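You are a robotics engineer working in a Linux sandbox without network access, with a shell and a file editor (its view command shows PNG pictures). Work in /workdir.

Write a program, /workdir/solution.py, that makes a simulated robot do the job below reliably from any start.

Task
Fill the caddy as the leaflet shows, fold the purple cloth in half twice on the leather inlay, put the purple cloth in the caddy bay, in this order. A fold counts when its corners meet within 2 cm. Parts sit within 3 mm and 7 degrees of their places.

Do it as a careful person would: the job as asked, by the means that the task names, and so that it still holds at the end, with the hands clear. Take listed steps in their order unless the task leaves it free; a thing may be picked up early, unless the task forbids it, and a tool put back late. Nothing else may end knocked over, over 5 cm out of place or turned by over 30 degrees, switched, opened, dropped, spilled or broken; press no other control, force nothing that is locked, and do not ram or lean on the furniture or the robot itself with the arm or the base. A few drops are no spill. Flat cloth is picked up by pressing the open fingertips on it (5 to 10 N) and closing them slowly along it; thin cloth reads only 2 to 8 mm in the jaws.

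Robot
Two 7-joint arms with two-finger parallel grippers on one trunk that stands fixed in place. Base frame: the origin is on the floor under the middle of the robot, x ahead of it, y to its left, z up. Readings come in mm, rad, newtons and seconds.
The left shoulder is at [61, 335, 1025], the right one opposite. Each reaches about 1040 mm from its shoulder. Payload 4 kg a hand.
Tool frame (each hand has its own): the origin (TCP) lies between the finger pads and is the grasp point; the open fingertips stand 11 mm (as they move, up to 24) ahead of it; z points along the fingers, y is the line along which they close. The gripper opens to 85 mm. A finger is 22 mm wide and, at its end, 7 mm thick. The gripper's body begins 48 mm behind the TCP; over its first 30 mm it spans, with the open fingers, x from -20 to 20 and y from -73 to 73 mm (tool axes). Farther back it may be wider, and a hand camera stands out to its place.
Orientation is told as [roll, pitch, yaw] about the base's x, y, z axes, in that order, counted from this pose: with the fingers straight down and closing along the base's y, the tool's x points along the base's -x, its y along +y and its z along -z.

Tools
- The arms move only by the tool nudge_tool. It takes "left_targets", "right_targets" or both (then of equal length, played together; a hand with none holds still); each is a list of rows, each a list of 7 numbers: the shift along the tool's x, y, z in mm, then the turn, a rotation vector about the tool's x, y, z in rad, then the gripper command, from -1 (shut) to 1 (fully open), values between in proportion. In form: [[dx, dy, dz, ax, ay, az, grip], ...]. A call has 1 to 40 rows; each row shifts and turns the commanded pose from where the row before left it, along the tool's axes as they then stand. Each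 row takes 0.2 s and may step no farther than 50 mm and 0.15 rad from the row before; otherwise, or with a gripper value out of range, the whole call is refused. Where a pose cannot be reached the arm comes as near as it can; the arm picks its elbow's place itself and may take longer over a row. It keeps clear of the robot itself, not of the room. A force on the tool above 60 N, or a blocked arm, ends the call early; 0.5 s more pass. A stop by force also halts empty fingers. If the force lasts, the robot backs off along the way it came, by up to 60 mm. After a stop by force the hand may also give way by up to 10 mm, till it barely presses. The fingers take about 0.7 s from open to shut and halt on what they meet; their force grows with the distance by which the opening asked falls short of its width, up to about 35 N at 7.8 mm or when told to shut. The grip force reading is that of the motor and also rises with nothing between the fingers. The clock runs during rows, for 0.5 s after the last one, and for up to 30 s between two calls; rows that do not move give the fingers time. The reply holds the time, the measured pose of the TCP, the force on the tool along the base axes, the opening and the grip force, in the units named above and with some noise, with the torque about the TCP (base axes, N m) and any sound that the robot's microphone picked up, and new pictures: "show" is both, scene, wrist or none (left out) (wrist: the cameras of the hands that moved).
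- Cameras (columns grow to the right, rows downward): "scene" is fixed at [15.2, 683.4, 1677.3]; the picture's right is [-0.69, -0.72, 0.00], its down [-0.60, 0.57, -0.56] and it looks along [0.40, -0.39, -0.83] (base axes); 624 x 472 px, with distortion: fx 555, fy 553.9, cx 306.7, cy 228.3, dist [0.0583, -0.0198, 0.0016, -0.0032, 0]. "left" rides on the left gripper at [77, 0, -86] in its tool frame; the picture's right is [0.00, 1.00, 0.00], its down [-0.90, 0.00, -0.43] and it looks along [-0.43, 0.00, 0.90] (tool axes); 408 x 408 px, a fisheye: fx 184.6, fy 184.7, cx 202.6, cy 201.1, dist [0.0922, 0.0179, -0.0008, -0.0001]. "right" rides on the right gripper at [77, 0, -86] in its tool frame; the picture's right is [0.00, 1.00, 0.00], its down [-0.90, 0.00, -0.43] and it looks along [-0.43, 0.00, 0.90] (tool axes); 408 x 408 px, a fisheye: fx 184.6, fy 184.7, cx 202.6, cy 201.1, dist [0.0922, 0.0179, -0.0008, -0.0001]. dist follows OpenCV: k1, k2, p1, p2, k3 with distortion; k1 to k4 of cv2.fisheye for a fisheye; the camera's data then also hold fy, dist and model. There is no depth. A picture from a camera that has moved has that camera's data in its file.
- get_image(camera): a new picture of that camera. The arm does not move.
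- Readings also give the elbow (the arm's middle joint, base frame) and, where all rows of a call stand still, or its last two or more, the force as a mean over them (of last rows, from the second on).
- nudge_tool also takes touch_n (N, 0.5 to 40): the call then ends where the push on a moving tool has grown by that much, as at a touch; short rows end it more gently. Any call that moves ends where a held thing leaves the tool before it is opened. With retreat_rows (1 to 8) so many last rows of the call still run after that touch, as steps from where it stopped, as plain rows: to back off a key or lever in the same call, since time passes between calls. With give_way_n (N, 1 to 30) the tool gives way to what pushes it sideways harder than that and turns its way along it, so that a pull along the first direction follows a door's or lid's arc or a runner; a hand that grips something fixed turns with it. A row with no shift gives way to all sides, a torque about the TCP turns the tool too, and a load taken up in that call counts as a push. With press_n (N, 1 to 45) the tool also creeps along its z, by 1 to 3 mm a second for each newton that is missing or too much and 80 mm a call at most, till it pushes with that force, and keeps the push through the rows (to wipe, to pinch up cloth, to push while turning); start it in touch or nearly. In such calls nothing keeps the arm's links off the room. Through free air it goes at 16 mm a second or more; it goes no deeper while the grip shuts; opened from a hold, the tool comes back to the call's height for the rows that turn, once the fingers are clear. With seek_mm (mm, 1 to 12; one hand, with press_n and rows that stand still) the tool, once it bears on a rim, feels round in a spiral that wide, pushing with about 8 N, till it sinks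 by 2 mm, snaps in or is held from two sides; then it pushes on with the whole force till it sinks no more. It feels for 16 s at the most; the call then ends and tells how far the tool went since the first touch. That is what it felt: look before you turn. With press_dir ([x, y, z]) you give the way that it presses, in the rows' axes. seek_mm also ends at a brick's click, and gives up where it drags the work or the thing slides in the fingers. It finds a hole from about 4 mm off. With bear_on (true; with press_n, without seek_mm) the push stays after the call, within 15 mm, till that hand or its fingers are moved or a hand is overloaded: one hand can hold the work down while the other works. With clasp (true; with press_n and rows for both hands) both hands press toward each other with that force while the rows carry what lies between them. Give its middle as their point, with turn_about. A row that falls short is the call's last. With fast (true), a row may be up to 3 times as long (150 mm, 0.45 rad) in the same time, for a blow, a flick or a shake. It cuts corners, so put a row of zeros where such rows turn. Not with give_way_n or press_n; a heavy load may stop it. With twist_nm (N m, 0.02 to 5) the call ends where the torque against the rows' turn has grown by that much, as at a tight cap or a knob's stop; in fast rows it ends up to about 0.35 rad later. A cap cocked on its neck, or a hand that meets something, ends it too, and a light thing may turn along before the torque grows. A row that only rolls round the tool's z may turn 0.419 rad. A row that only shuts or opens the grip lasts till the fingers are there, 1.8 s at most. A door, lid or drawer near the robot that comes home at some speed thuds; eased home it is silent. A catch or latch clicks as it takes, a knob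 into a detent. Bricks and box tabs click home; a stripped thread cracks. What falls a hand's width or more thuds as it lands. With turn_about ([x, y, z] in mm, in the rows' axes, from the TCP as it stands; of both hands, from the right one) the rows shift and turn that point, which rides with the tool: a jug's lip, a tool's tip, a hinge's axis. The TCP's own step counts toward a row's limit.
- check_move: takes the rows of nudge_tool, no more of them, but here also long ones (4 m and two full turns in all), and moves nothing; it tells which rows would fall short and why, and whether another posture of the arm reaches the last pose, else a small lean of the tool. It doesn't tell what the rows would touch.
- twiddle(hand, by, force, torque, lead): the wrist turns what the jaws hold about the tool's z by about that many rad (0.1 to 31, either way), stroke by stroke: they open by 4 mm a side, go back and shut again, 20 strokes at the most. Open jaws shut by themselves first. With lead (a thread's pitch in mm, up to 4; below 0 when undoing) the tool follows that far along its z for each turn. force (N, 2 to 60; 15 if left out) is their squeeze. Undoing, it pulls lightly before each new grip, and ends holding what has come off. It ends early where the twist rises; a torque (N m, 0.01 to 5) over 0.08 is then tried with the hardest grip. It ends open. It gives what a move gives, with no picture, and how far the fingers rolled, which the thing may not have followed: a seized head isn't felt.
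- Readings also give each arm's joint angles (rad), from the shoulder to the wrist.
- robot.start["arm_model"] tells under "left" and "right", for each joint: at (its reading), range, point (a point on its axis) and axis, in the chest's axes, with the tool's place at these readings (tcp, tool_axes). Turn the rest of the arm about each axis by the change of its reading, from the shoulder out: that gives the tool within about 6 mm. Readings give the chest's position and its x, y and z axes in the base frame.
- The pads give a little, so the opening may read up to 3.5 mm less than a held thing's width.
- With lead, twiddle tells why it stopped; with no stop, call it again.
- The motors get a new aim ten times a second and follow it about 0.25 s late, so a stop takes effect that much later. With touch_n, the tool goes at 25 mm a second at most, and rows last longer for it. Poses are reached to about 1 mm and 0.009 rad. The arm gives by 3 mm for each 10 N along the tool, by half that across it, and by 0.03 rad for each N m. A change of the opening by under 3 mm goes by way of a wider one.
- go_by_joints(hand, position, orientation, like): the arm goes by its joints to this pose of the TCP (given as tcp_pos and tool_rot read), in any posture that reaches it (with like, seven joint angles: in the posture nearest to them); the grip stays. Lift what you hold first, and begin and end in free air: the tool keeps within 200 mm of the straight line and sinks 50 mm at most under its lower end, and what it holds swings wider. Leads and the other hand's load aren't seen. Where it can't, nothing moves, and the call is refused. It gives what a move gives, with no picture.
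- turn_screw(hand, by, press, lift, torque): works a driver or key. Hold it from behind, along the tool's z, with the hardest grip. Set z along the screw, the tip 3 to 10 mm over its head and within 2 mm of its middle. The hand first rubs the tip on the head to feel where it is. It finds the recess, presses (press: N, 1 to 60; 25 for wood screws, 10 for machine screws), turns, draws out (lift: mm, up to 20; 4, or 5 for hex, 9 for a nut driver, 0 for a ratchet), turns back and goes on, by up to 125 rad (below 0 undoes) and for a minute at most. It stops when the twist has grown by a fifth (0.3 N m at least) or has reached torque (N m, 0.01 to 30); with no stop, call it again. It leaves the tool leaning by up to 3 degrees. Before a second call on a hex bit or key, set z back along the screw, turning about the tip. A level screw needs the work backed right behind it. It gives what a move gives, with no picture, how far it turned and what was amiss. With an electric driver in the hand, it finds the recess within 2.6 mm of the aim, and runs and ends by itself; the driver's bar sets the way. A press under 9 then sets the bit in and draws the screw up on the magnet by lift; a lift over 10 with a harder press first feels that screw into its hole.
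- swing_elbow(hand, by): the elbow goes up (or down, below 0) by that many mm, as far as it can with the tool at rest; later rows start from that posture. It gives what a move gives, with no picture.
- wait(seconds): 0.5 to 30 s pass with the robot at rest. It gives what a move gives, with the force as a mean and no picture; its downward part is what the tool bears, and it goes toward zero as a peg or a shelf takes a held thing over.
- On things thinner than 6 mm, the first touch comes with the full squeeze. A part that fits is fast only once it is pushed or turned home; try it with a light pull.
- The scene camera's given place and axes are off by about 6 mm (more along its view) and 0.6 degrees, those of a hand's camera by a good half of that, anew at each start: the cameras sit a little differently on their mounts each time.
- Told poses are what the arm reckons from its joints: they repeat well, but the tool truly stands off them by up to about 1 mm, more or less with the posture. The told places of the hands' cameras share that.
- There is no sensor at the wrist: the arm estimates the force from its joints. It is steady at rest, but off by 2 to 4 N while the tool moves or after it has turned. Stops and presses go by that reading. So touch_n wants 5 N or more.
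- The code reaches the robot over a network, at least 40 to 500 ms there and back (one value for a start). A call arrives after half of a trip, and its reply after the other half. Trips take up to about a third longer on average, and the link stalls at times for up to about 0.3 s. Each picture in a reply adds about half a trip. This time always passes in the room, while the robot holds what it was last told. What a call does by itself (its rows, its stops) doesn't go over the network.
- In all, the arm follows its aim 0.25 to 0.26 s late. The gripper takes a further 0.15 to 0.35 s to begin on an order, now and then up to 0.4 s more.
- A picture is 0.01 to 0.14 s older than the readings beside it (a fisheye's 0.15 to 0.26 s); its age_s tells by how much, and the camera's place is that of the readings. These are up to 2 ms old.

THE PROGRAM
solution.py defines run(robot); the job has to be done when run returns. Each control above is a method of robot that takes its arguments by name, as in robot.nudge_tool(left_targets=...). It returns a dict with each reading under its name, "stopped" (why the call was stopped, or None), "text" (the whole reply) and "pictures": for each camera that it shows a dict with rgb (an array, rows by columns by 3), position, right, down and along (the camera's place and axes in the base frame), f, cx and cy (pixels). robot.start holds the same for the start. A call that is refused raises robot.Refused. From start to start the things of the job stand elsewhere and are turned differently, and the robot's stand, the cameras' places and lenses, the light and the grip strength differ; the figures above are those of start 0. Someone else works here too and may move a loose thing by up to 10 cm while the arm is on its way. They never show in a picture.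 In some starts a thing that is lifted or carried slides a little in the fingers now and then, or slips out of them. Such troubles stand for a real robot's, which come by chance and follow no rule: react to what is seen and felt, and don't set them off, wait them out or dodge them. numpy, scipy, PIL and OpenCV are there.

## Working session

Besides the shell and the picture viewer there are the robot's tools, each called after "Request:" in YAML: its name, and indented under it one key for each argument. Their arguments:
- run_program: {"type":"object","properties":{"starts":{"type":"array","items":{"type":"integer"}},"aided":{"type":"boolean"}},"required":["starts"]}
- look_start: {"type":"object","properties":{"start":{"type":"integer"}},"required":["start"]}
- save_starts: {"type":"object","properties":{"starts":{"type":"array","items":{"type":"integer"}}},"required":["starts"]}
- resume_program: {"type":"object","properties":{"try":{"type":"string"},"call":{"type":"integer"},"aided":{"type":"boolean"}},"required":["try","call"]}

Start 0 reads:
t: 0.0
left_tcp_pos: [487.2, 430.4, 1031.7]
left_tool_rot: [0.0, 0.0, 0.0]
left_contact_force: [0.0, 0.0, 0.0]
left_torque: [0.0, 0.0, 0.0]
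left_grip_width: 85.2
left_finger_force: 0.1
left_joint angles: [0.211, 0.36, 0.635, 1.524, -0.216, 1.33, -2.697]
left_elbow: [208.9, 305.2, 1416.9]
right_tcp_pos: [509.1, -485.0, 999.6]
right_tool_rot: [0.0, -0.002, 0.0]
right_contact_force: [0.0, 0.0, 0.0]
right_torque: [0.0, 0.0, 0.0]
right_grip_width: 85.2
right_finger_force: 0.1
right_joint angles: [0.222, 0.532, 0.904, 1.48, -0.422, 1.335, -2.426]
right_elbow: [274.1, -289.9, 1385.1]
chest position: [-0.1, 0.0, 1024.9]
chest axes: [[1.0, 0.0004, 0.0], [-0.0004, 1.0, 0.0], [0.0, 0.0, 1.0]]
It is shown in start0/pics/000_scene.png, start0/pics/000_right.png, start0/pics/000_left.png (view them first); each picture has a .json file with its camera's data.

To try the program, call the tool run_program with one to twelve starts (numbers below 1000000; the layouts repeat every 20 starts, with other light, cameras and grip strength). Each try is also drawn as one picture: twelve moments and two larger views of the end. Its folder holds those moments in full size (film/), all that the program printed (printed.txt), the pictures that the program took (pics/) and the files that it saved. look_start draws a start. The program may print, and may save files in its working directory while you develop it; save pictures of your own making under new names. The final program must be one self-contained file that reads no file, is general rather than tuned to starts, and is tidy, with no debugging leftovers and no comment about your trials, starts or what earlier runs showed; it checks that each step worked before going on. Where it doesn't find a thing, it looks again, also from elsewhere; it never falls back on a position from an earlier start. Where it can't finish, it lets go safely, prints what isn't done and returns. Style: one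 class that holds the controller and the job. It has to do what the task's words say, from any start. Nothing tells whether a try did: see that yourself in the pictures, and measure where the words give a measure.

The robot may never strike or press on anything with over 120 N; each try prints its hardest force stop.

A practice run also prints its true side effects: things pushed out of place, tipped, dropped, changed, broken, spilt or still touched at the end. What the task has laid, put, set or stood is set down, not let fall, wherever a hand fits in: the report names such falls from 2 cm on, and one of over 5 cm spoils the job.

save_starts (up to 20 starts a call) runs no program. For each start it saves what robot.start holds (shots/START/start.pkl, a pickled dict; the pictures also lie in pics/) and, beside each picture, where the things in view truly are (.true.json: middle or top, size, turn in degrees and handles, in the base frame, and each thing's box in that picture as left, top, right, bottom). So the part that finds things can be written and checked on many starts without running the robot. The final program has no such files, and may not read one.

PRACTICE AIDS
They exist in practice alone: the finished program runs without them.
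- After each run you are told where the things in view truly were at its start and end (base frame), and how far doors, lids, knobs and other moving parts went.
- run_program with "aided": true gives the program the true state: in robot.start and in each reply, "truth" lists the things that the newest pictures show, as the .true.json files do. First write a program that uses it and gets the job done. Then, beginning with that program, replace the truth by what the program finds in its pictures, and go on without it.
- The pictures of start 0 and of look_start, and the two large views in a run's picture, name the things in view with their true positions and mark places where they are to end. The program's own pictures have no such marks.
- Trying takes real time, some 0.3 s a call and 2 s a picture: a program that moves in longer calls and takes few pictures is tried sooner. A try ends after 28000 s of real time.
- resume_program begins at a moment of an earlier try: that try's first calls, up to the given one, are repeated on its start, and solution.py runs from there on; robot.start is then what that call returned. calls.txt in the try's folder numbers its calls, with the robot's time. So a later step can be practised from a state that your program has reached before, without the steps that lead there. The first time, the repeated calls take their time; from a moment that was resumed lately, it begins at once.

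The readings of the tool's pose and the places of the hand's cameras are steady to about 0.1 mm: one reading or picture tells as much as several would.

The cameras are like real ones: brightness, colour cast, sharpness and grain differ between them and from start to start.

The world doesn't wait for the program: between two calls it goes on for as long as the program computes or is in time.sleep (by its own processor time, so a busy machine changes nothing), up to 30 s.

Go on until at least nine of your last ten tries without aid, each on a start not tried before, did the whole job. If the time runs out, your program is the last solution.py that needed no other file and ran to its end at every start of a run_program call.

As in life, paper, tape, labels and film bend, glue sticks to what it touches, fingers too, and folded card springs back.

```bash
cd /workdir; ls -laR . | head -50; cat start0/pics/*.json; nproc; free -g; python3 -c "import cv2, scipy, numpy; print(cv2.__version__, scipy.__version__, numpy.__version__)"; python3 --version
```

```text
.:
total 16
drwxr-xr-x  4 agent agent 4096 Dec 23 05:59 .
drwxr-xr-x 22 root  root  4096 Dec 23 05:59 ..
drwxr-xr-x  2 agent agent 4096 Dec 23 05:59 pics
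drwxr-xr-x  3 agent agent 4096 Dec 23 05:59 start0

./pics:
total 8
drwxr-xr-x 2 agent agent 4096 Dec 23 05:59 .
drwxr-xr-x 4 agent agent 4096 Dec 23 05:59 ..

./start0:
total 12
drwxr-xr-x 3 agent agent 4096 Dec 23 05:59 .
drwxr-xr-x 4 agent agent 4096 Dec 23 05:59 ..
drwxr-xr-x 2 agent agent 4096 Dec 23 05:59 pics

./start0/pics:
total 912
drwxr-xr-x 2 agent agent   4096 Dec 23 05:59 .
drwxr-xr-x 3 agent agent   4096 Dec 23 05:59 ..
-rw-r--r-- 1 agent agent    271 Jan  1  1970 000_left.json
-rw-r--r-- 1 agent agent 227705 Jan  1  1970 000_left.png
-rw-r--r-- 1 agent agent    273 Jan  1  1970 000_right.json
-rw-r--r-- 1 agent agent 256634 Jan  1  1970 000_right.png
-rw-r--r-- 1 agent agent    274 Jan  1  1970 000_scene.json
-rw-r--r-- 1 agent agent 422804 Jan  1  1970 000_scene.png
{"position": [410.6, 429.4, 1118.8], "right": [-0.0001, 1.0, 0.0008], "down": [0.9029, -0.0003, 0.4299], "along": [0.4299, 0.0007, -0.9029], "f": 184.6, "cx": 202.6, "cy": 201.1, "fy": 184.7, "dist": [0.0922, 0.0179, -0.0008, -0.0001], "model": "fisheye", "age_s": 0.191}{"position": [431.9, -485.5, 1086.9], "right": [-0.0002, 1.0, -0.0004], "down": [0.9024, 0.0003, 0.4309], "along": [0.4309, -0.0003, -0.9024], "f": 184.6, "cx": 202.6, "cy": 201.1, "fy": 184.7, "dist": [0.0922, 0.0179, -0.0008, -0.0001], "model": "fisheye", "age_s": 0.191}{"position": [15.2, 683.4, 1677.3], "right": [-0.6919, -0.722, 0.0], "down": [-0.5987, 0.5737, -0.5589], "along": [0.4036, -0.3867, -0.8292], "f": 555.0, "cx": 306.7, "cy": 228.3, "fy": 553.9, "dist": [0.0583, -0.0198, 0.0016, -0.0032, 0], "model": "radial", "age_s": 0.029}2
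               total        used        free      shared  buff/cache   available
Mem:               3           0           3           0           0           3
Swap:              0           0           0
4.12.0 1.16.1 2.3.5
Python 3.13.15
```

View /workdir/start0/pics/000_scene.png

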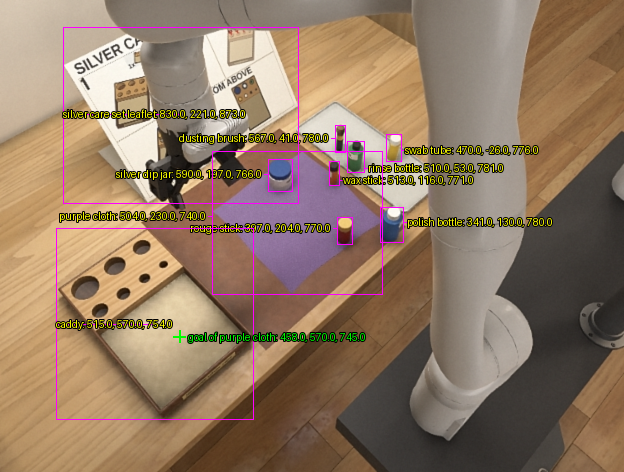

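View /workdir/start0/pics/000_right.png

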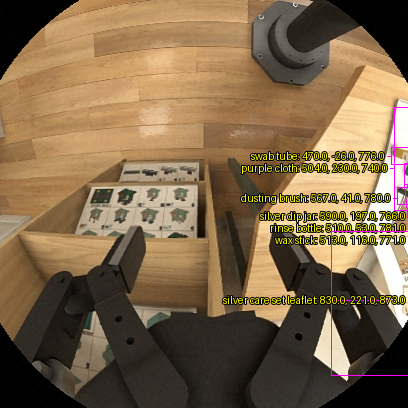

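View /workdir/start0/pics/000_left.png

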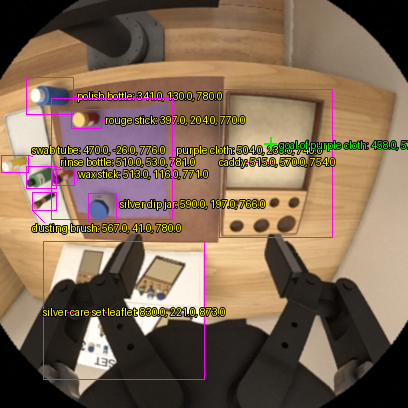

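Request:
save_starts:
  starts: [0,1,2,3,4,5,6,7,8,9,10,11,12,13,14,15,16,17,18,19]

```text
shots/0: start.pkl, pics/000_scene.true.json, pics/000_right.true.json, pics/000_left.true.json
shots/1: start.pkl, pics/000_scene.true.json, pics/000_right.true.json, pics/000_left.true.json
shots/2: start.pkl, pics/000_scene.true.json, pics/000_right.true.json, pics/000_left.true.json
shots/3: start.pkl, pics/000_scene.true.json, pics/000_right.true.json, pics/000_left.true.json
shots/4: start.pkl, pics/000_scene.true.json, pics/000_right.true.json, pics/000_left.true.json
shots/5: start.pkl, pics/000_scene.true.json, pics/000_right.true.json, pics/000_left.true.json
shots/6: start.pkl, pics/000_scene.true.json, pics/000_right.true.json, pics/000_left.true.json
shots/7: start.pkl, pics/000_scene.true.json, pics/000_right.true.json, pics/000_left.true.json
shots/8: start.pkl, pics/000_scene.true.json, pics/000_right.true.json, pics/000_left.true.json
shots/9: start.pkl, pics/000_scene.true.json, pics/000_right.true.json, pics/000_left.true.json
shots/10: start.pkl, pics/000_scene.true.json, pics/000_right.true.json, pics/000_left.true.json
shots/11: start.pkl, pics/000_scene.true.json, pics/000_right.true.json, pics/000_left.true.json
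shots/12: start.pkl, pics/000_scene.true.json, pics/000_right.true.json, pics/000_left.true.json
shots/13: start.pkl, pics/000_scene.true.json, pics/000_right.true.json, pics/000_left.true.json
shots/14: start.pkl, pics/000_scene.true.json, pics/000_right.true.json, pics/000_left.true.json
shots/15: start.pkl, pics/000_scene.true.json, pics/000_right.true.json, pics/000_left.true.json
shots/16: start.pkl, pics/000_scene.true.json, pics/000_right.true.json, pics/000_left.true.json
shots/17: start.pkl, pics/000_scene.true.json, pics/000_right.true.json, pics/000_left.true.json
shots/18: start.pkl, pics/000_scene.true.json, pics/000_right.true.json, pics/000_left.true.json
shots/19: start.pkl, pics/000_scene.true.json, pics/000_right.true.json, pics/000_left.true.json
```

```bash
cd /workdir; ls shots/0 shots/0/pics; cat shots/0/pics/000_scene.true.json; echo; python3 -c "
import pickle
d=pickle.load(open('shots/0/start.pkl','rb'))
for k,v in d.items():
    if k=='pictures':
        for c,p in v.items(): print(c,{a:(b if a!='rgb' else b.shape) for a,b in p.items()})
    else: print(k,repr(v))
"
```

```text
shots/0:
pics
start.pkl

shots/0/pics:
000_left.json
000_left.png
000_left.true.json
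000_right.json
000_right.png
000_right.true.json
000_scene.json
000_scene.png
000_scene.true.json
{"time_s": 0.0, "things": [{"name": "silver dip jar", "centre": [590.0, 197.0, 766.0], "size": [48.0, 48.0, 50.0], "yaw": -43.0, "tilt": 0, "foot_top_z": [740.0, 791.0], "box": [268, 159, 292, 191]}, {"name": "polish bottle", "centre": [341.0, 130.0, 780.0], "size": [38.0, 38.0, 80.0], "yaw": 1.0, "tilt": 0, "foot_top_z": [740.0, 820.0], "box": [380, 207, 403, 242]}, {"name": "rinse bottle", "centre": [510.0, 53.0, 781.0], "size": [32.0, 32.0, 74.0], "yaw": 138.0, "tilt": 0, "foot_top_z": [744.0, 818.0], "box": [347, 141, 364, 172]}, {"name": "rouge stick", "centre": [397.0, 204.0, 770.0], "size": [27.0, 27.0, 58.0], "yaw": 56.0, "tilt": 1, "foot_top_z": [741.0, 799.0], "box": [337, 217, 352, 244]}, {"name": "swab tube", "centre": [470.0, -26.0, 776.0], "size": [23.0, 23.0, 64.0], "yaw": 62.0, "tilt": 0, "foot_top_z": [744.0, 808.0], "box": [386, 134, 401, 161]}, {"name": "wax stick", "centre": [513.0, 116.0, 771.0], "size": [19.0, 19.0, 60.0], "yaw": 102.0, "tilt": 0, "foot_top_z": [741.0, 801.0], "box": [329, 161, 339, 185]}, {"name": "dusting brush", "centre": [567.0, 41.0, 780.0], "size": [19.0, 19.0, 73.0], "yaw": 160.0, "tilt": 0, "foot_top_z": [744.0, 817.0], "box": [335, 125, 345, 152]}, {"name": "purple cloth", "centre": [504.0, 230.0, 740.0], "corners": [[370.0, 113.0, 741.0], [622.0, 102.0, 741.0], [630.0, 351.0, 742.0], [379.0, 363.0, 741.0]], "top_z": 742.0, "own_corners": [[379.0, 363.0, 741.0], [370.0, 113.0, 741.0], [622.0, 102.0, 741.0], [630.0, 351.0, 742.0]], "lies_open": 1.0, "box": [212, 151, 382, 294]}, {"name": "leather inlay", "top": [520.0, 280.0, 740.0], "size": [370.0, 370.0], "yaw": -90.0}, {"name": "caddy bay", "top": [458.0, 570.0, 745.0], "size":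 [182.0, 187.0], "yaw": -90.0}, {"name": "caddy", "centre": [515.0, 570.0, 754.0], "size": [194.0, 312.0, 28.0], "yaw": -90.0, "tilt": 0, "foot_top_z": [740.0, 768.0], "box": [56, 228, 253, 419]}, {"name": "silver care set leaflet", "centre": [830.0, 221.0, 873.0], "size": [420.0, 193.0, 265.0], "yaw": -91.0, "tilt": 0, "foot_top_z": [740.0, 1005.0], "box": [63, 27, 298, 203]}]}
stopped None
text 't: 0.0\nleft_tcp_pos: [487.2, 430.4, 1031.7]\nleft_tool_rot: [0.0, 0.0, 0.0]\nleft_contact_force: [0.0, 0.0, 0.0]\nleft_torque: [0.0, 0.0, 0.0]\nleft_grip_width: 85.2\nleft_finger_force: 0.1\nleft_joint angles: [0.211, 0.36, 0.635, 1.524, -0.216, 1.33, -2.697]\nleft_elbow: [208.9, 305.2, 1416.9]\nright_tcp_pos: [509.1, -485.0, 999.6]\nright_tool_rot: [0.0, -0.002, 0.0]\nright_contact_force: [0.0, 0.0, 0.0]\nright_torque: [0.0, 0.0, 0.0]\nright_grip_width: 85.2\nright_finger_force: 0.1\nright_joint angles: [0.222, 0.532, 0.904, 1.48, -0.422, 1.335, -2.426]\nright_elbow: [274.1, -289.9, 1385.1]\nchest position: [-0.1, 0.0, 1024.9]\nchest axes: [[1.0, 0.0004, 0.0], [-0.0004, 1.0, 0.0], [0.0, 0.0, 1.0]]'
t 0.0
left_tcp_pos [487.2, 430.4, 1031.7]
left_tool_rot [0.0, 0.0, 0.0]
left_contact_force [0.0, 0.0, 0.0]
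left_torque [0.0, 0.0, 0.0]
left_grip_width 85.2
left_finger_force 0.1
left_joint angles [0.211, 0.36, 0.635, 1.524, -0.216, 1.33, -2.697]
left_elbow [208.9, 305.2, 1416.9]
right_tcp_pos [509.1, -485.0, 999.6]
right_tool_rot [0.0, -0.002, 0.0]
right_contact_force [0.0, 0.0, 0.0]
right_torque [0.0, 0.0, 0.0]
right_grip_width 85.2
right_finger_force 0.1
right_joint angles [0.222, 0.532, 0.904, 1.48, -0.422, 1.335, -2.426]
right_elbow [274.1, -289.9, 1385.1]
chest position [-0.1, 0.0, 1024.9]
chest axes [[1.0, 0.0004, 0.0], [-0.0004, 1.0, 0.0], [0.0, 0.0, 1.0]]
scene {'position': array([  15.2,  683.4, 1677.3]), 'right': array([-0.6919, -0.722 ,  0.    ]), 'down': array([-0.5987,  0.5737, -0.5589]), 'along': array([ 0.4036, -0.3867, -0.8292]), 'f': 555.0, 'cx': 306.7, 'cy': 228.3, 'fy': 553.9, 'dist': array([ 0.0583, -0.0198,  0.0016, -0.0032,  0.    ]), 'model': 'radial', 'age_s': 0.029, 'rgb': (472, 624, 3)}
right {'position': array([ 431.9, -485.5, 1086.9]), 'right': array([-2.e-04,  1.e+00, -4.e-04]), 'down': array([9.024e-01, 3.000e-04, 4.309e-01]), 'along': array([ 4.309e-01, -3.000e-04, -9.024e-01]), 'f': 184.6, 'cx': 202.6, 'cy': 201.1, 'fy': 184.7, 'dist': array([ 0.0922,  0.0179, -0.0008, -0.0001]), 'model': 'fisheye', 'age_s': 0.191, 'rgb': (408, 408, 3)}
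left {'position': array([ 410.6,  429.4, 1118.8]), 'right': array([-1.e-04,  1.e+00,  8.e-04]), 'down': array([ 9.029e-01, -3.000e-04,  4.299e-01]), 'along': array([ 4.299e-01,  7.000e-04, -9.029e-01]), 'f': 184.6, 'cx': 202.6, 'cy': 201.1, 'fy': 184.7, 'dist': array([ 0.0922,  0.0179, -0.0008, -0.0001]), 'model': 'fisheye', 'age_s': 0.191, 'rgb': (408, 408, 3)}
arm_model {'left': {'at': [0.21066, 0.35884, 0.63513, 1.52385, -0.21572, 1.32994, -2.69601], 'range': [[-3.05433, 3.05433], [-2.19911, 2.19911], [-3.05433, 3.05433], [0.03491, 2.53073], [-3.05433, 3.05433], [-2.04204, 2.04204], [-3.05433, 3.05433]], 'point': [[60.0, 330.0, -128.4], [61.1, 335.3, 0.0], [134.7, 326.0, 197.0], [209.3, 304.8, 392.6], [394.4, 386.3, 341.6], [487.3, 430.5, 316.4], [487.3, 430.4, 148.9]], 'axis': [[0.0, 0.0, -1.0], [0.2092, 0.9779, 0.0], [0.3433, -0.0734, 0.9363], [-0.3748, 0.9034, 0.2083], [0.8764, 0.4185, -0.2384], [-0.4308, 0.9024, 0.0004], [-0.0001, 0.0004, -1.0]], 'slides': [False, False, False, False, False, False, False], 'tcp': [487.3, 430.4, 6.9], 'tool_axes': [[-1.0, 0.0001, 0.0001], [0.0001, 1.0, 0.0004], [-0.0001, 0.0004, -1.0]]}, 'right': {'at': [0.22096, 0.53198, 0.90478, 1.47917, -0.42307, 1.33448, -2.42618], 'range': [[-3.05433, 3.05433], [-2.19911, 2.19911], [-3.05433, 3.05433], [0.03491, 2.53073], [-3.05433, 3.05433], [-2.04204, 2.04204], [-3.05433, 3.05433]], 'point': [[60.0, -330.0, -128.4], [61.2, -335.2, 0.0], [166.7, -318.1, 181.3], [274.2, -289.9, 360.1], [430.5, -418.0, 308.9], [508.4, -485.4, 284.2], [508.7, -485.3, 116.7]], 'axis': [[0.0, 0.0, 1.0], [-0.2191, 0.9757, 0.0], [-0.4949, -0.1112, -0.8618], [0.5257, 0.7514, -0.3988], [-0.7343, 0.6375, 0.2333], [0.6557, 0.755, 0.0006], [-0.0011, 0.0002, 1.0]], 'slides': [False, False, False, False, False, False, False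], 'tcp': [508.9, -485.3, -25.3], 'tool_axes': [[-1.0, -0.0002, -0.0011], [-0.0002, 1.0, -0.0002], [0.0011, -0.0002, -1.0]]}}
```

```bash
cd /workdir; mkdir -p v; python3 -c "
import cv2, numpy as np
for part in range(2):
  for cam in ['scene']:
    ims=[cv2.imread(f'shots/{i}/pics/000_{cam}.png') for i in range(part*10,part*10+10)]
    for i,im in enumerate(ims): cv2.putText(im,str(i+part*10),(5,25),0,1,(0,0,255),2)
    while len(ims)%3: ims.append(np.zeros_like(ims[0]))
    rows=[np.hstack(ims[i:i+3]) for i in range(0,len(ims),3)]
    cv2.imwrite(f'v/{cam}{part}.png',np.vstack(rows))
"
```

```text
(no output)
```

View /workdir/v/scene0.png

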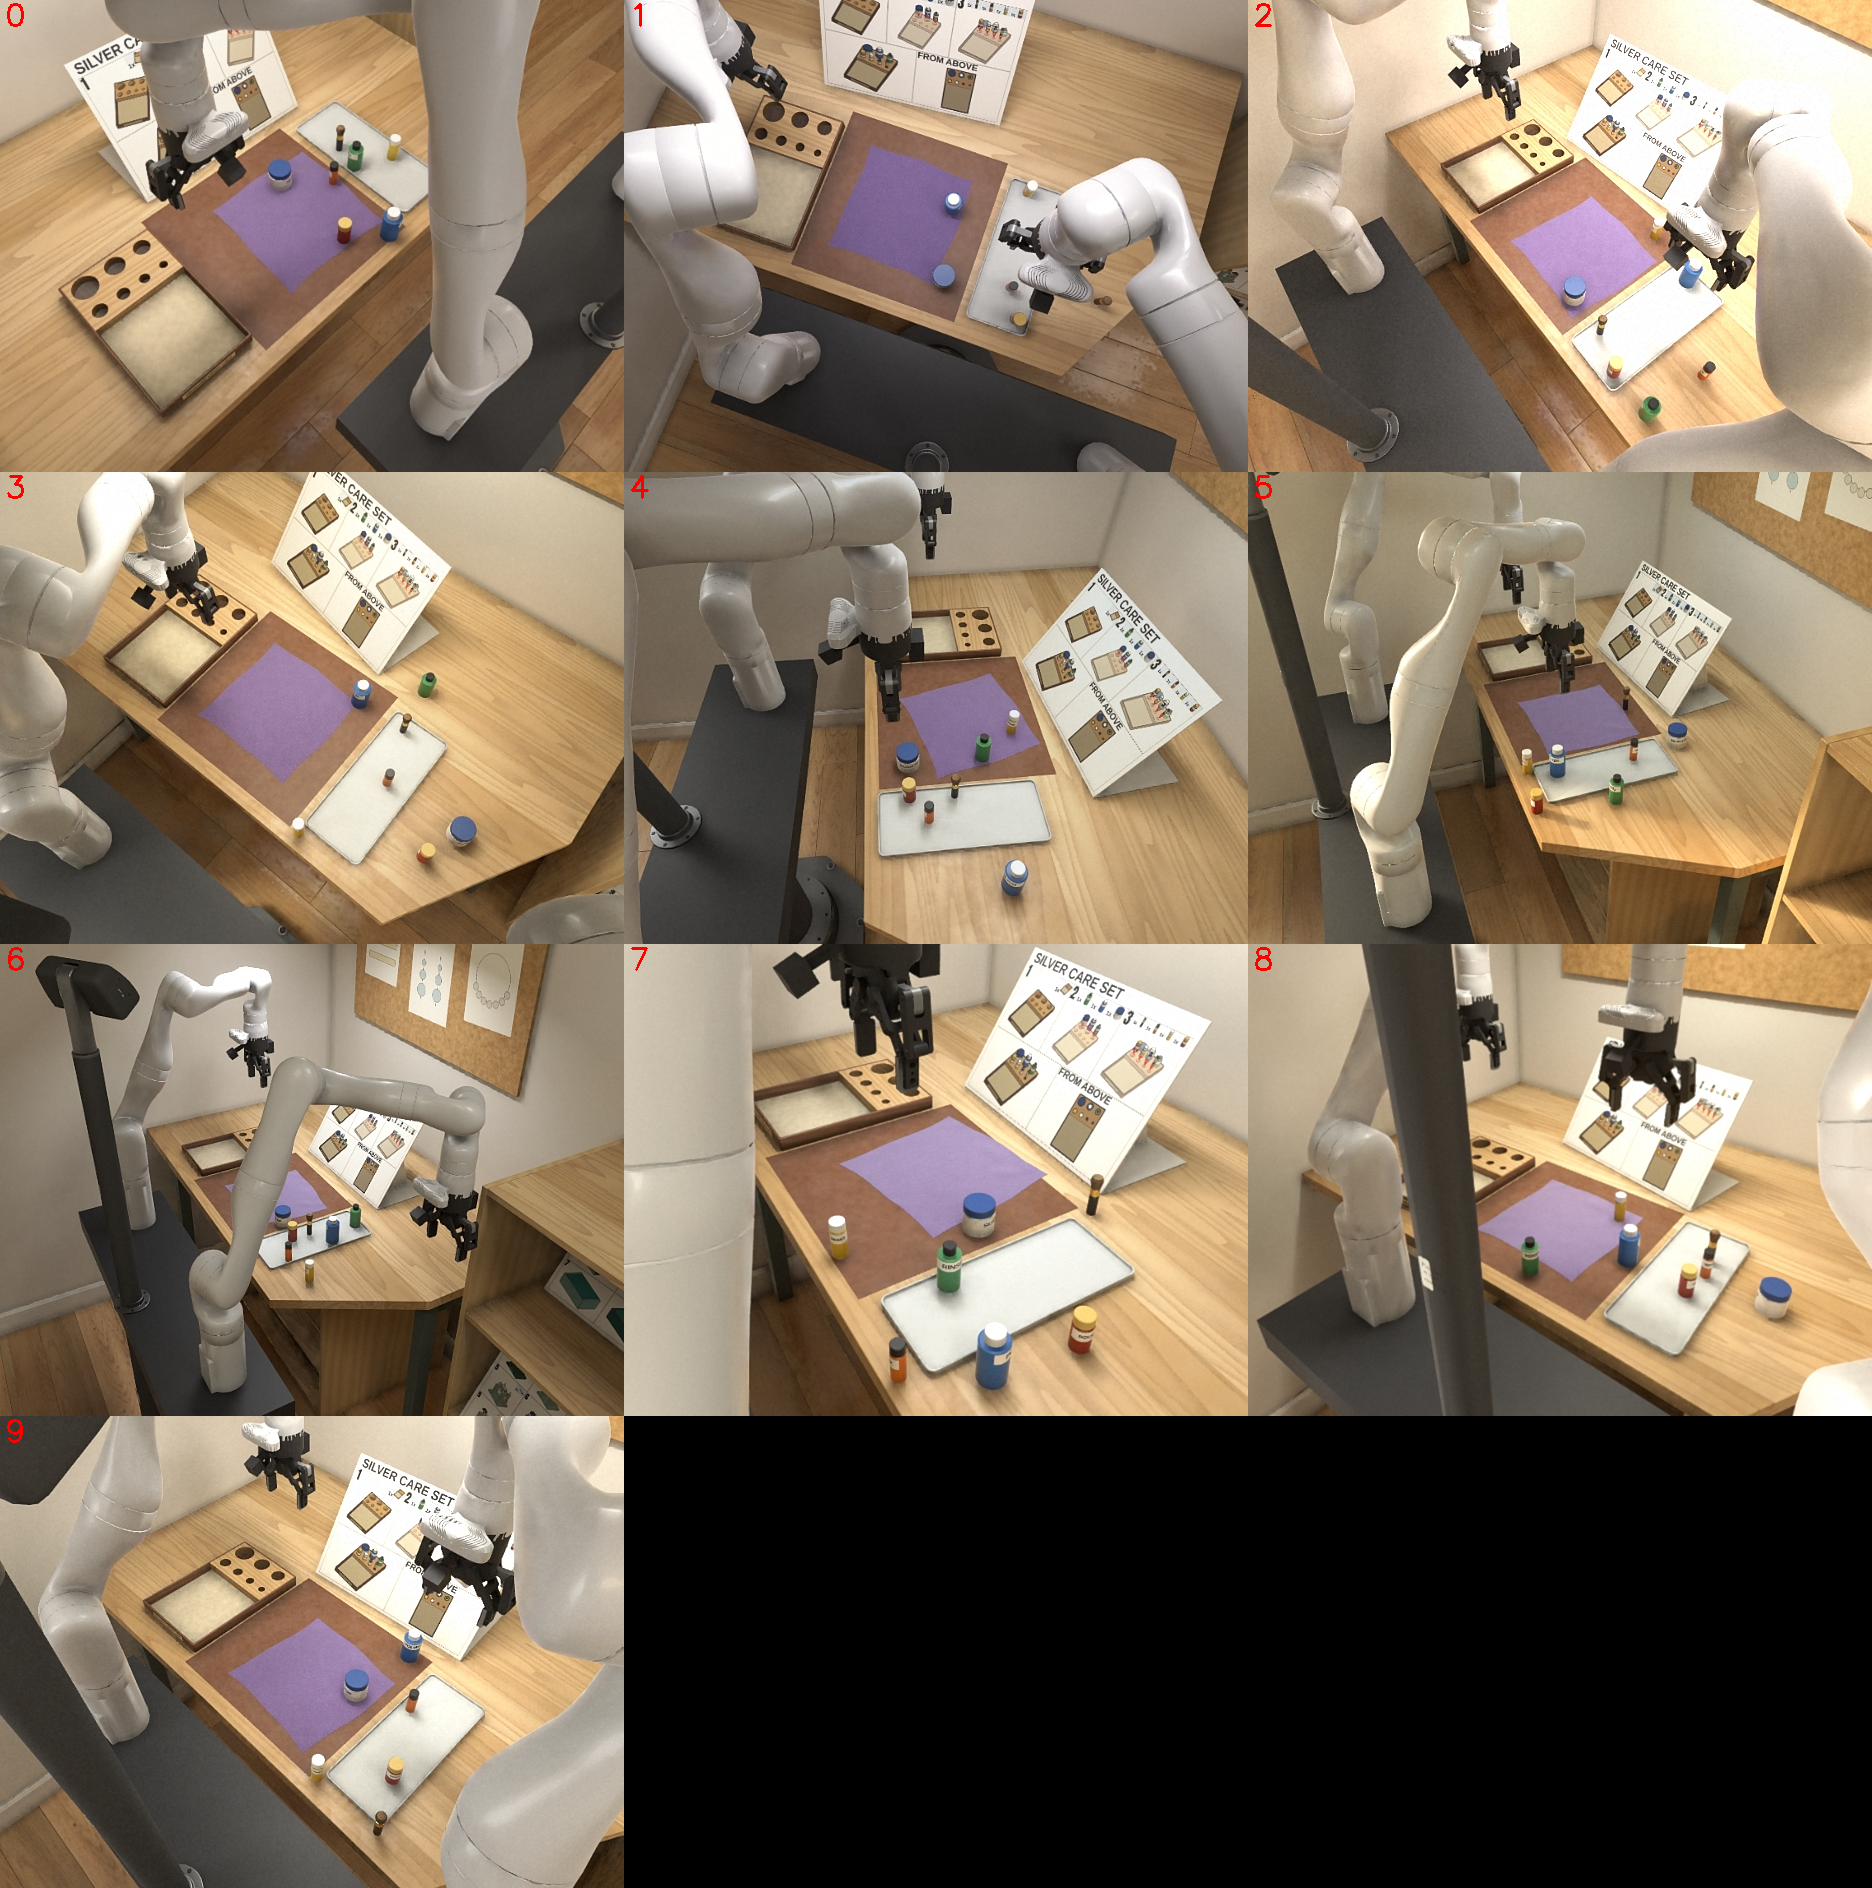

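View /workdir/v/scene1.png

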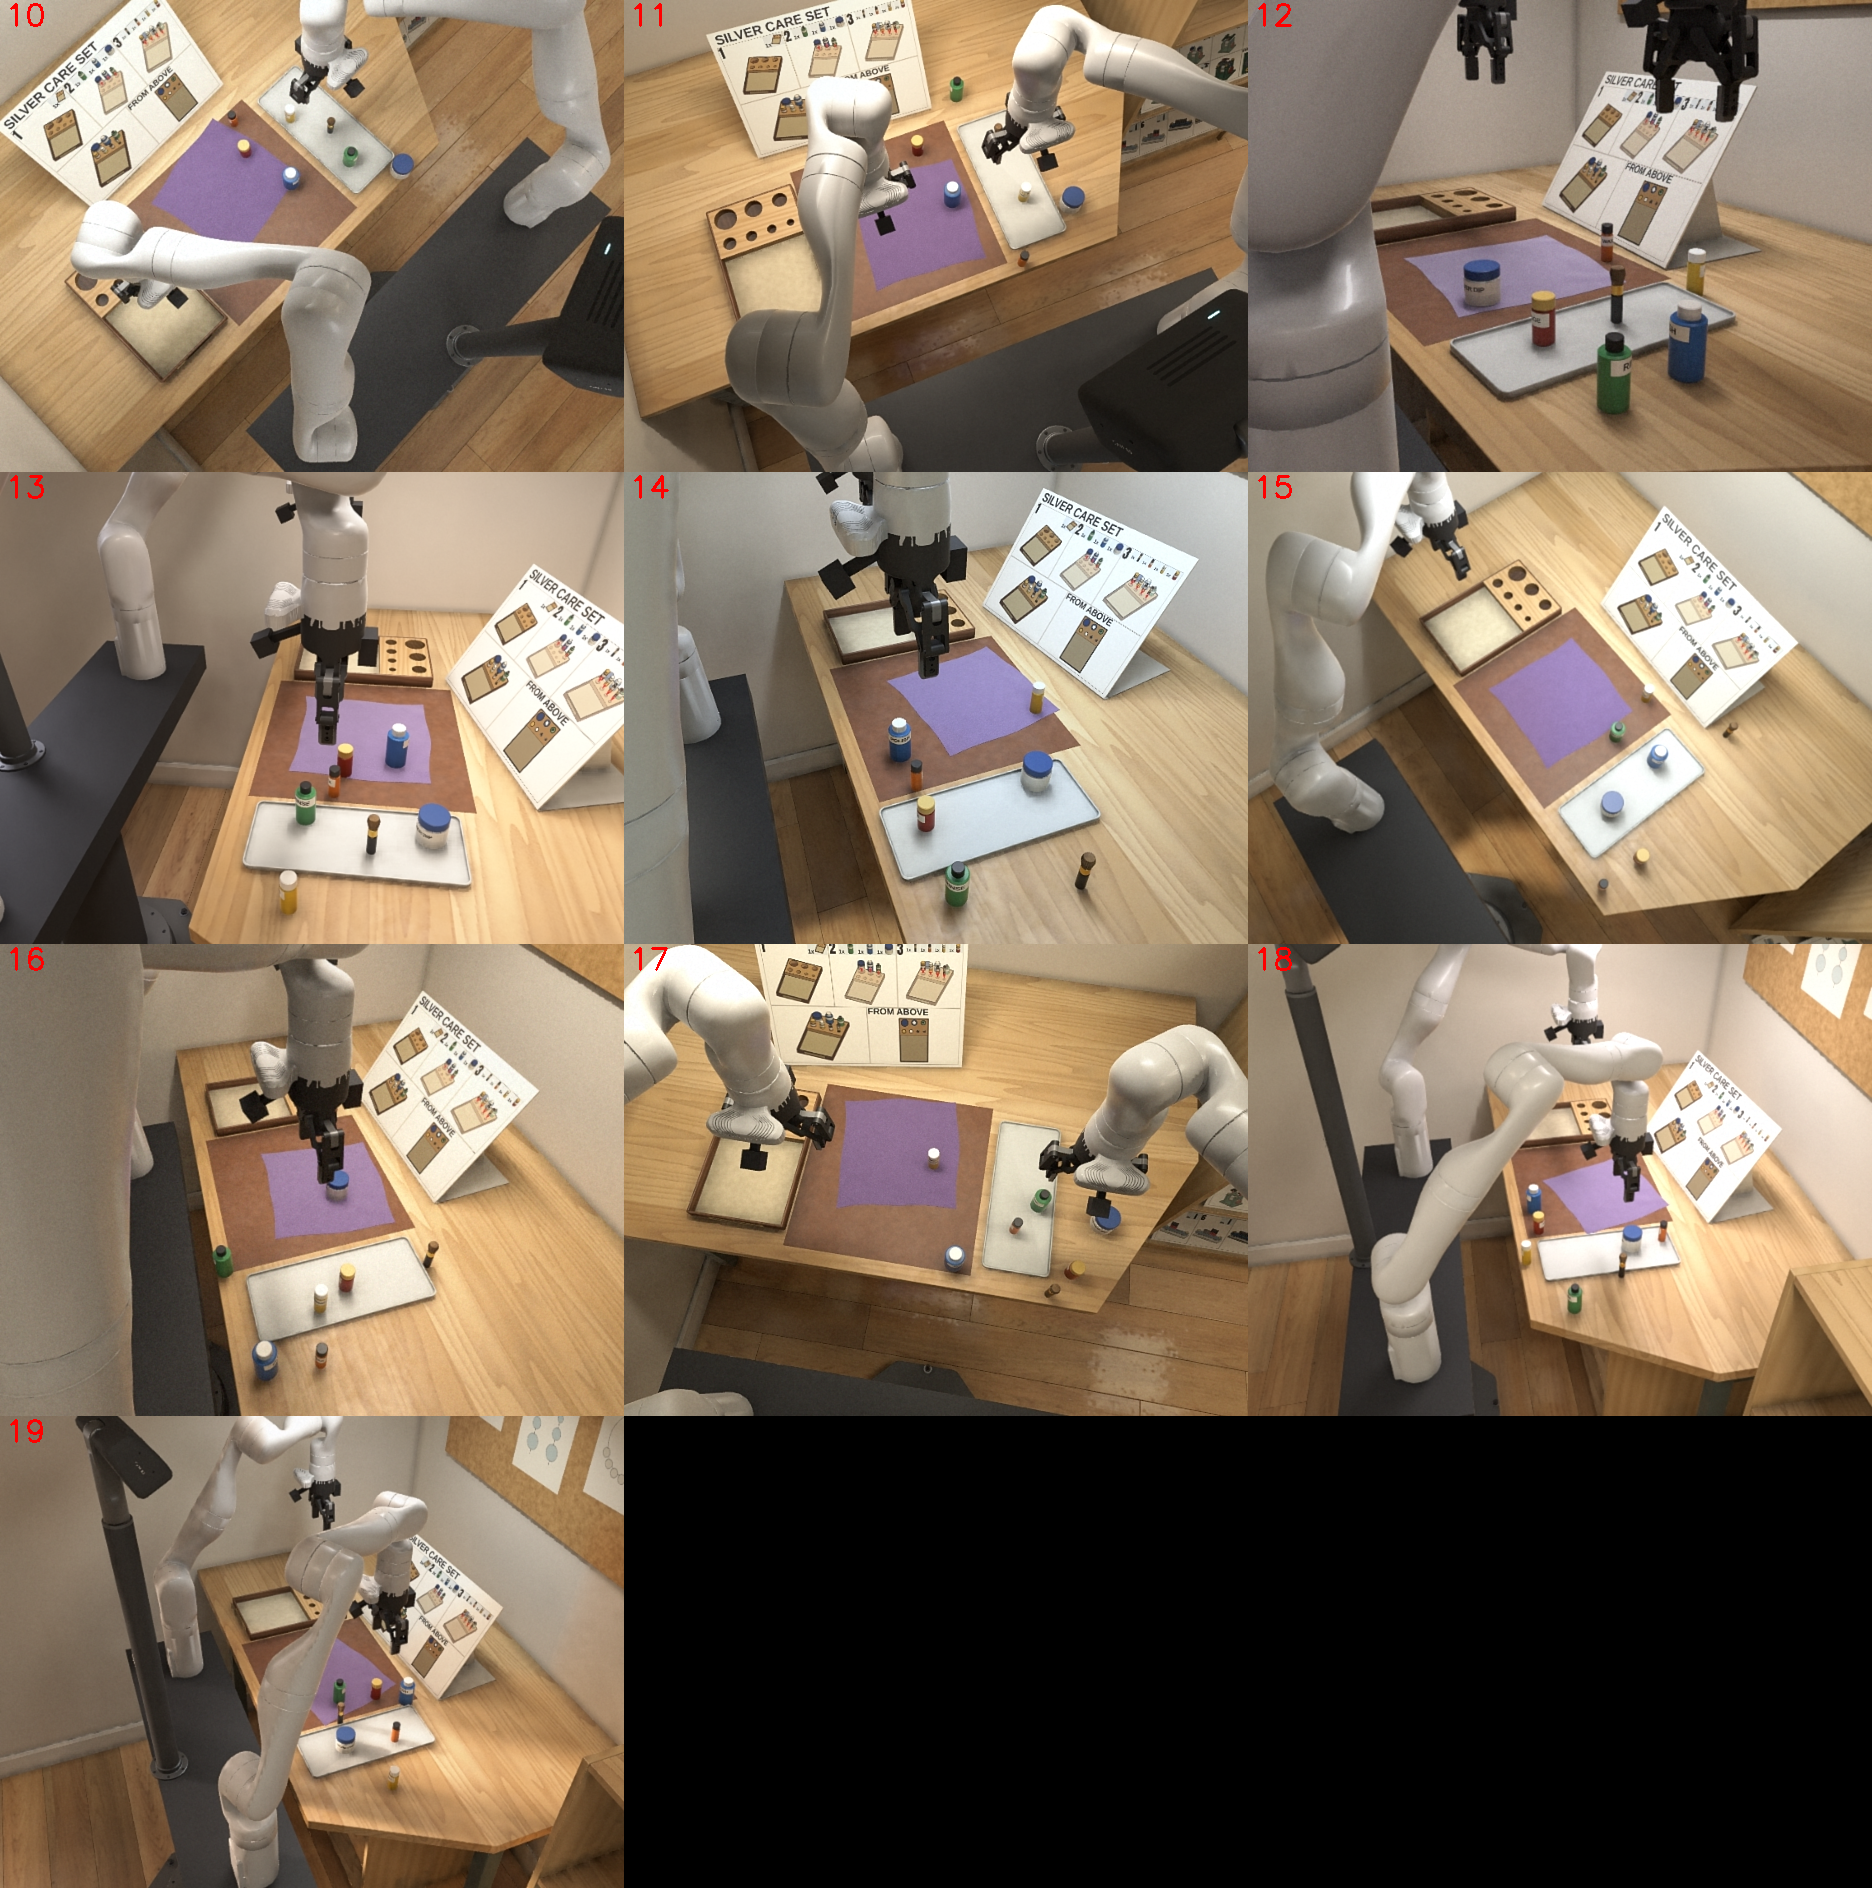

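```bash
cd /workdir; python3 -c "
import json,pickle,numpy as np
for i in range(20):
    T={}
    for c in ['scene','left','right']:
        for t in json.load(open(f'shots/{i}/pics/000_{c}.true.json'))['things']: T[t['name']]=t
    d=pickle.load(open(f'shots/{i}/start.pkl','rb'))
    print(i,'L',d['left_tcp_pos'],d['left_tool_rot'],'R',d['right_tcp_pos'],d['right_tool_rot'],'chest',d['chest position'], 'f',d['pictures']['left']['f'],d['pictures']['left']['rgb'].shape,d['pictures']['left']['model'],d['pictures']['scene']['rgb'].shape)
    s=''
    for n,t in T.items():
        if n=='purple cloth': s+=f' cloth{[c[:2] for c in t[\"corners\"]]}'.replace('.0','')
        elif 'centre' in t: s+=f' {n.split()[0] if \"leaf\" not in n else \"leaf\"}{t[\"centre\"][:2]}z{t[\"foot_top_z\"][0]}'.replace('.0','')+(f'y{t[\"yaw\"]:.0f}' if n in('caddy','silver care set leaflet') else '')
        else: s+=f' {n}{t[\"top\"]}y{t[\"yaw\"]}'.replace('.0','')
    print('   ',s)
"
python3 -c "
import cv2
im=cv2.imread('shots/7/pics/000_scene.png')[0:260,330:600]
a=cv2.resize(im,None,fx=4,fy=4,interpolation=cv2.INTER_CUBIC)
cv2.imwrite('v/a.png',a)"
```

```text
0 L [487.2, 430.4, 1031.7] [0.0, 0.0, 0.0] R [509.1, -485.0, 999.6] [0.0, -0.002, 0.0] chest [-0.1, 0.0, 1024.9] f 184.6 (408, 408, 3) fisheye (472, 624, 3)
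     silver[590, 197]z740 polish[341, 130]z740 rinse[510, 53]z744 rouge[397, 204]z741 swab[470, -26]z744 wax[513, 116]z741 dusting[567, 41]z744 cloth[[370, 113], [622, 102], [630, 351], [379, 363]] leather inlay[520, 280, 740]y-90 caddy bay[458, 570, 745]y-90 caddy[515, 570]z740y-90 leaf[830, 221]z740y-91
1 L [502.9, 525.2, 995.2] [0.0, 0.0, 0.0] R [373.6, -39.7, 1070.4] [0.0, 0.0, 0.004] chest [-0.0, 0.2, 1024.7] f 184.6 (408, 408, 3) fisheye (472, 624, 3)
     silver[315, 94]z740 polish[469, 126]z740 rinse[457, -129]z740 rouge[281, -82]z744 swab[557, -22]z744 wax[341, -49]z744 dusting[375, -237]z740 cloth[[294, 359], [289, 110], [542, 103], [546, 352]] leather inlay[420, 230, 740]y-90 caddy bay[359, 520, 745]y-90 caddy[415, 520]z740y-90 grey[415, -44]z740 leaf[764, 305]z740y-85
2 L [476.1, 364.9, 1002.7] [0.002, 0.0, 0.0] R [514.1, -175.7, 993.8] [0.0, 0.0, 0.0] chest [0.2, -0.1, 1024.8] f 184.6 (408, 408, 3) fisheye (472, 624, 3)
     silver[406, -4]z740 polish[634, -130]z744 rinse[362, -277]z740 rouge[362, -182]z744 swab[667, 4]z740 wax[500, -293]z740 dusting[396, -104]z744 cloth[[369, -42], [622, -51], [628, 198], [376, 207]] leather inlay[520, 130, 740]y-90 caddy bay[459, 420, 745]y-90 grey[498, -147]z740 caddy[515, 420]z740y-90 leaf[831, 212]z740y-83
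3 L [481.9, 402.1, 1015.0] [0.0, -0.004, 0.0] R [487.3, -538.4, 1008.5] [0.0, 0.002, 0.0] chest [0.2, -0.1, 1024.7] f 184.6 (408, 408, 3) fisheye (472, 624, 3)
     silver[530, -230]z740 polish[646, 100]z740 rinse[759, 2]z740 rouge[450, -200]z740 swab[333, 19]z740 wax[527, -58]z744 dusting[646, -16]z744 cloth[[394, 359], [389, 110], [642, 103], [646, 352]] leather inlay[520, 230, 740]y-90 caddy bay[458, 520, 745]y-90 caddy[515, 520]z740y-90 leaf[869, 290]z740y-103
4 L [486.5, 574.5, 994.1] [0.0, 0.0, 0.0] R [373.8, 39.3, 1027.3] [-0.002, 0.0, 0.0] chest [0.2, 0.1, 1025.0] f 184.6 (408, 408, 3) fisheye (472, 624, 3)
     silver[395, 97]z740 polish[562, -178]z740 rinse[558, 99]z740 rouge[392, 12]z744 swab[639, 164]z741 wax[427, -41]z744 dusting[484, 7]z744 cloth[[385, 292], [456, 53], [698, 122], [627, 361]] leather inlay[520, 230, 740]y-90 caddy bay[459, 520, 745]y-90 caddy[515, 520]z740y-90 grey[492, -39]z740
5 L [468.3, 333.6, 1033.0] [0.002, 0.002, 0.0] R [455.9, -65.0, 1014.5] [0.0, -0.002, 0.0] chest [0.1, -0.0, 1025.0] f 184.6 (408, 408, 3) fisheye (472, 624, 3)
     silver[776, -57]z740 polish[453, -70]z744 rinse[548, -198]z740 rouge[370, -169]z740 swab[388, -38]z740 wax[645, -82]z744 dusting[716, 121]z740 cloth[[445, 250], [454, 1], [706, 8], [697, 256]] leather inlay[570, 180, 740]y-90 caddy bay[509, 470, 745]y-90 grey[565, -95]z740 caddy[565, 470]z740y-90
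6 L [520.1, 463.3, 1054.4] [0.0, 0.0, 0.0] R [509.8, -483.6, 1047.7] [0.0, 0.0, 0.002] chest [0.1, -0.0, 1024.8] f 184.6 (408, 408, 3) fisheye (472, 624, 3)
     silver[429, 116]z740 polish[512, -31]z744 rinse[608, -1]z744 rouge[414, 27]z744 swab[375, -144]z740 wax[362, -49]z744 dusting[469, 27]z744 cloth[[333, 142], [584, 118], [604, 366], [353, 390]] leather inlay[470, 280, 740]y-90 caddy bay[409, 570, 745]y-90 caddy[465, 570]z740y-90 leaf[803, 250]z740y-89
7 L [548.1, 515.5, 984.7] [0.0, 0.0, 0.0] R [375.2, 21.7, 1080.0] [0.002, 0.0, -0.002] chest [0.0, -0.0, 1024.8] f 184.6 (408, 408, 3) fisheye (472, 624, 3)
     silver[546, 80]z740 polish[414, -145]z740 rinse[444, -1]z744 rouge[530, -163]z740 swab[344, 130]z740 wax[320, -91]z740 dusting[717, 20]z740 cloth[[432, 338], [476, 93], [725, 135], [681, 380]] leather inlay[520, 230, 740]y-90 caddy bay[459, 520, 745]y-90 caddy[515, 520]z740y-90 grey[515, -45]z740 leaf[862, 253]z740y-91
8 L [528.7, 550.5, 998.0] [0.0, 0.0, 0.0] R [372.8, 48.4, 1062.6] [0.002, 0.002, 0.0] chest [0.1, 0.1, 1024.8] f 184.6 (408, 408, 3) fisheye (472, 624, 3)
     silver[445, -189]z740 polish[399, 60]z740 rinse[267, 188]z740 rouge[385, -64]z744 swab[504, 141]z741 wax[447, -73]z744 dusting[490, -64]z744 cloth[[294, 359], [289, 110], [542, 103], [546, 352]] leather inlay[420, 230, 740]y-90 caddy bay[359, 520, 745]y-90 caddy[415, 520]z740y-90 grey[415, -45]z740 leaf[759, 219]z740y-102
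9 L [573.3, 402.1, 983.4] [0.002, -0.002, -0.002] R [451.5, -84.7, 1089.7] [0.002, 0.0, 0.0] chest [-0.0, 0.3, 1024.9] f 184.6 (408, 408, 3) fisheye (472, 624, 3)
     silver[430, 55]z740 polish[585, 36]z740 rinse[410, -277]z740 rouge[334, -119]z744 swab[242, -19]z740 wax[475, -51]z744 dusting[242, -161]z740 cloth[[255, 32], [506, 10], [526, 258], [275, 281]] leather inlay[420, 180, 740]y-90 caddy bay[359, 470, 745]y-90 caddy[415, 470]z740y-90 leaf[738, 163]z740y-87 grey[415, -95]z740
10 L [475.0, 346.6, 1016.6] [0.0, -0.001, 0.0] R [526.8, -132.6, 1000.0] [-0.002, -0.002, 0.0] chest [-0.1, 0.0, 1024.8] f 184.6 (408, 408, 3) fisheye (472, 624, 3)
     silver[321, -196]z740 polish[481, 4]z741 rinse[420, -127]z744 rouge[607, 28]z740 swab[591, -105]z744 wax[678, -4]z740 dusting[503, -149]z744 cloth[[426, 217], [477, -27], [725, 22], [674, 266]] leather inlay[520, 130, 740]y-90 caddy bay[458, 420, 745]y-90 grey[515, -145]z740 caddy[515, 420]z740y-90
11 L [421.6, 183.7, 1084.9] [0.0, 0.0, 0.0] R [448.6, -102.0, 1033.3] [0.002, -0.002, 0.002] chest [-0.2, -0.0, 1024.9] f 184.6 (408, 408, 3) fisheye (472, 624, 3)
     silver[406, -244]z740 polish[510, -1]z740 rinse[758, -111]z740 rouge[654, 27]z740 swab[457, -152]z744 wax[318, -88]z740 dusting[612, -152]z744 cloth[[357, -21], [609, -39], [624, 209], [373, 228]] leather inlay[520, 130, 740]y-90 caddy bay[458, 420, 745]y-90 grey[515, -145]z740 caddy[515, 420]z740y-90
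12 L [479.3, 256.2, 1016.5] [0.0, 0.0, 0.0] R [512.4, -180.7, 1003.9] [0.0, 0.0, 0.0] chest [0.0, 0.0, 1024.8] f 184.6 (408, 408, 3) fisheye (472, 624, 3)
     silver[344, 18]z740 polish[434, -270]z740 rinse[335, -275]z740 rouge[345, -133]z744 swab[592, -123]z740 wax[577, 52]z740 dusting[447, -137]z744 cloth[[295, -12], [546, -36], [566, 212], [315, 236]] leather inlay[420, 130, 740]y-90 caddy bay[359, 420, 745]y-90 grey[415, -145]z740 caddy[415, 420]z740y-90 leaf[738, 167]z740y-96
13 L [491.0, 233.4, 1037.0] [0.0, -0.002, 0.002] R [520.4, -157.7, 986.7] [0.0, 0.0, 0.0] chest [-0.1, 0.1, 1025.0] f 184.6 (408, 408, 3) fisheye (472, 624, 3)
     silver[680, -125]z744 polish[631, 55]z741 rinse[483, -107]z744 rouge[540, 14]z741 swab[478, -269]z740 wax[524, -43]z740 dusting[588, -163]z744 cloth[[444, 259], [439, 10], [692, 3], [696, 252]] leather inlay[570, 130, 740]y-90 caddy bay[508, 420, 745]y-90 grey[565, -145]z740 caddy[565, 420]z740y-90
14 L [449.6, 393.6, 1034.1] [-0.002, -0.002, 0.0] R [375.8, -20.8, 1078.8] [0.0, 0.0, 0.0] chest [0.1, -0.0, 1024.9] f 184.6 (408, 408, 3) fisheye (472, 624, 3)
     silver[587, -10]z744 polish[395, 129]z740 rinse[385, -155]z740 rouge[385, -31]z744 swab[678, 152]z740 wax[397, 48]z740 dusting[556, -199]z740 cloth[[432, 340], [477, 95], [725, 137], [680, 382]] leather inlay[520, 230, 740]y-90 caddy bay[459, 520, 745]y-90 caddy[515, 520]z740y-90 grey[487, -46]z740
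15 L [495.8, 566.3, 1038.7] [0.0, -0.002, 0.002] R [503.2, -501.4, 1036.1] [0.0, 0.0, 0.0] chest [-0.0, 0.1, 1024.9] f 184.6 (408, 408, 3) fisheye (472, 624, 3)
     silver[502, 5]z744 polish[650, 26]z744 rinse[617, 127]z740 rouge[482, -117]z740 swab[736, 159]z740 wax[383, -112]z740 dusting[826, -25]z740 cloth[[443, 409], [439, 160], [692, 153], [696, 402]] leather inlay[570, 280, 740]y-90 caddy bay[508, 570, 745]y-90 caddy[565, 570]z740y-90
16 L [539.4, 514.0, 988.9] [0.0, 0.0, 0.0] R [372.9, -48.8, 1054.4] [0.0, -0.002, 0.0] chest [0.2, -0.1, 1024.7] f 184.6 (408, 408, 3) fisheye (472, 624, 3)
     silver[483, 123]z741 polish[252, -200]z740 rinse[217, -3]z740 rouge[424, -99]z744 swab[366, -126]z744 wax[339, -217]z740 dusting[591, -97]z740 cloth[[324, 41], [575, 14], [599, 262], [348, 289]] leather inlay[420, 180, 740]y-90 caddy bay[359, 470, 745]y-90 caddy[415, 470]z740y-90 grey[415, -95]z740 leaf[759, 250]z740y-87
17 L [480.0, 255.2, 1060.7] [0.0, 0.0, 0.0] R [506.5, -197.1, 1014.5] [0.0, 0.0, 0.0] chest [-0.3, -0.1, 1024.7] f 184.6 (408, 408, 3) fisheye (472, 624, 3)
     silver[531, -311]z740 polish[401, -23]z740 rinse[547, -178]z744 rouge[419, -255]z740 swab[602, 51]z741 wax[486, -134]z744 dusting[370, -214]z740 cloth[[473, 234], [513, -12], [762, 25], [722, 271]] leather inlay[570, 130, 740]y-90 caddy bay[509, 420, 745]y-90 grey[565, -145]z740 caddy[565, 420]z740y-90
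18 L [523.6, 302.9, 1039.9] [0.0, 0.0, 0.002] R [528.7, -126.9, 984.4] [0.0, 0.0, 0.0] chest [-0.2, -0.2, 1024.7] f 184.6 (408, 408, 3) fisheye (472, 624, 3)
     silver[577, -83]z744 polish[362, 93]z740 rinse[401, -248]z740 rouge[362, 11]z740 swab[317, -90]z740 wax[657, -76]z744 dusting[529, -172]z740 cloth[[402, 213], [480, -24], [721, 52], [643, 289]] leather inlay[520, 180, 740]y-90 caddy bay[458, 470, 745]y-90 grey[515, -95]z740 caddy[515, 470]z740y-90 leaf[860, 183]z740y-82
19 L [539.3, 524.7, 1004.9] [0.0, -0.002, 0.0] R [454.0, -73.0, 1051.4] [0.0, 0.0, 0.0] chest [0.1, 0.0, 1024.7] f 184.6 (408, 408, 3) fisheye (472, 624, 3)
     silver[360, -97]z744 polish[574, -7]z740 rinse[409, 58]z741 rouge[506, 36]z741 swab[417, -243]z740 wax[484, -121]z744 dusting[380, -19]z740 cloth[[263, 223], [341, -14], [581, 62], [504, 298]] leather inlay[420, 180, 740]y-90 caddy bay[359, 470, 745]y-90 caddy[415, 470]z740y-90 grey[415, -95]z740 leaf[732, 180]z740y-85
```

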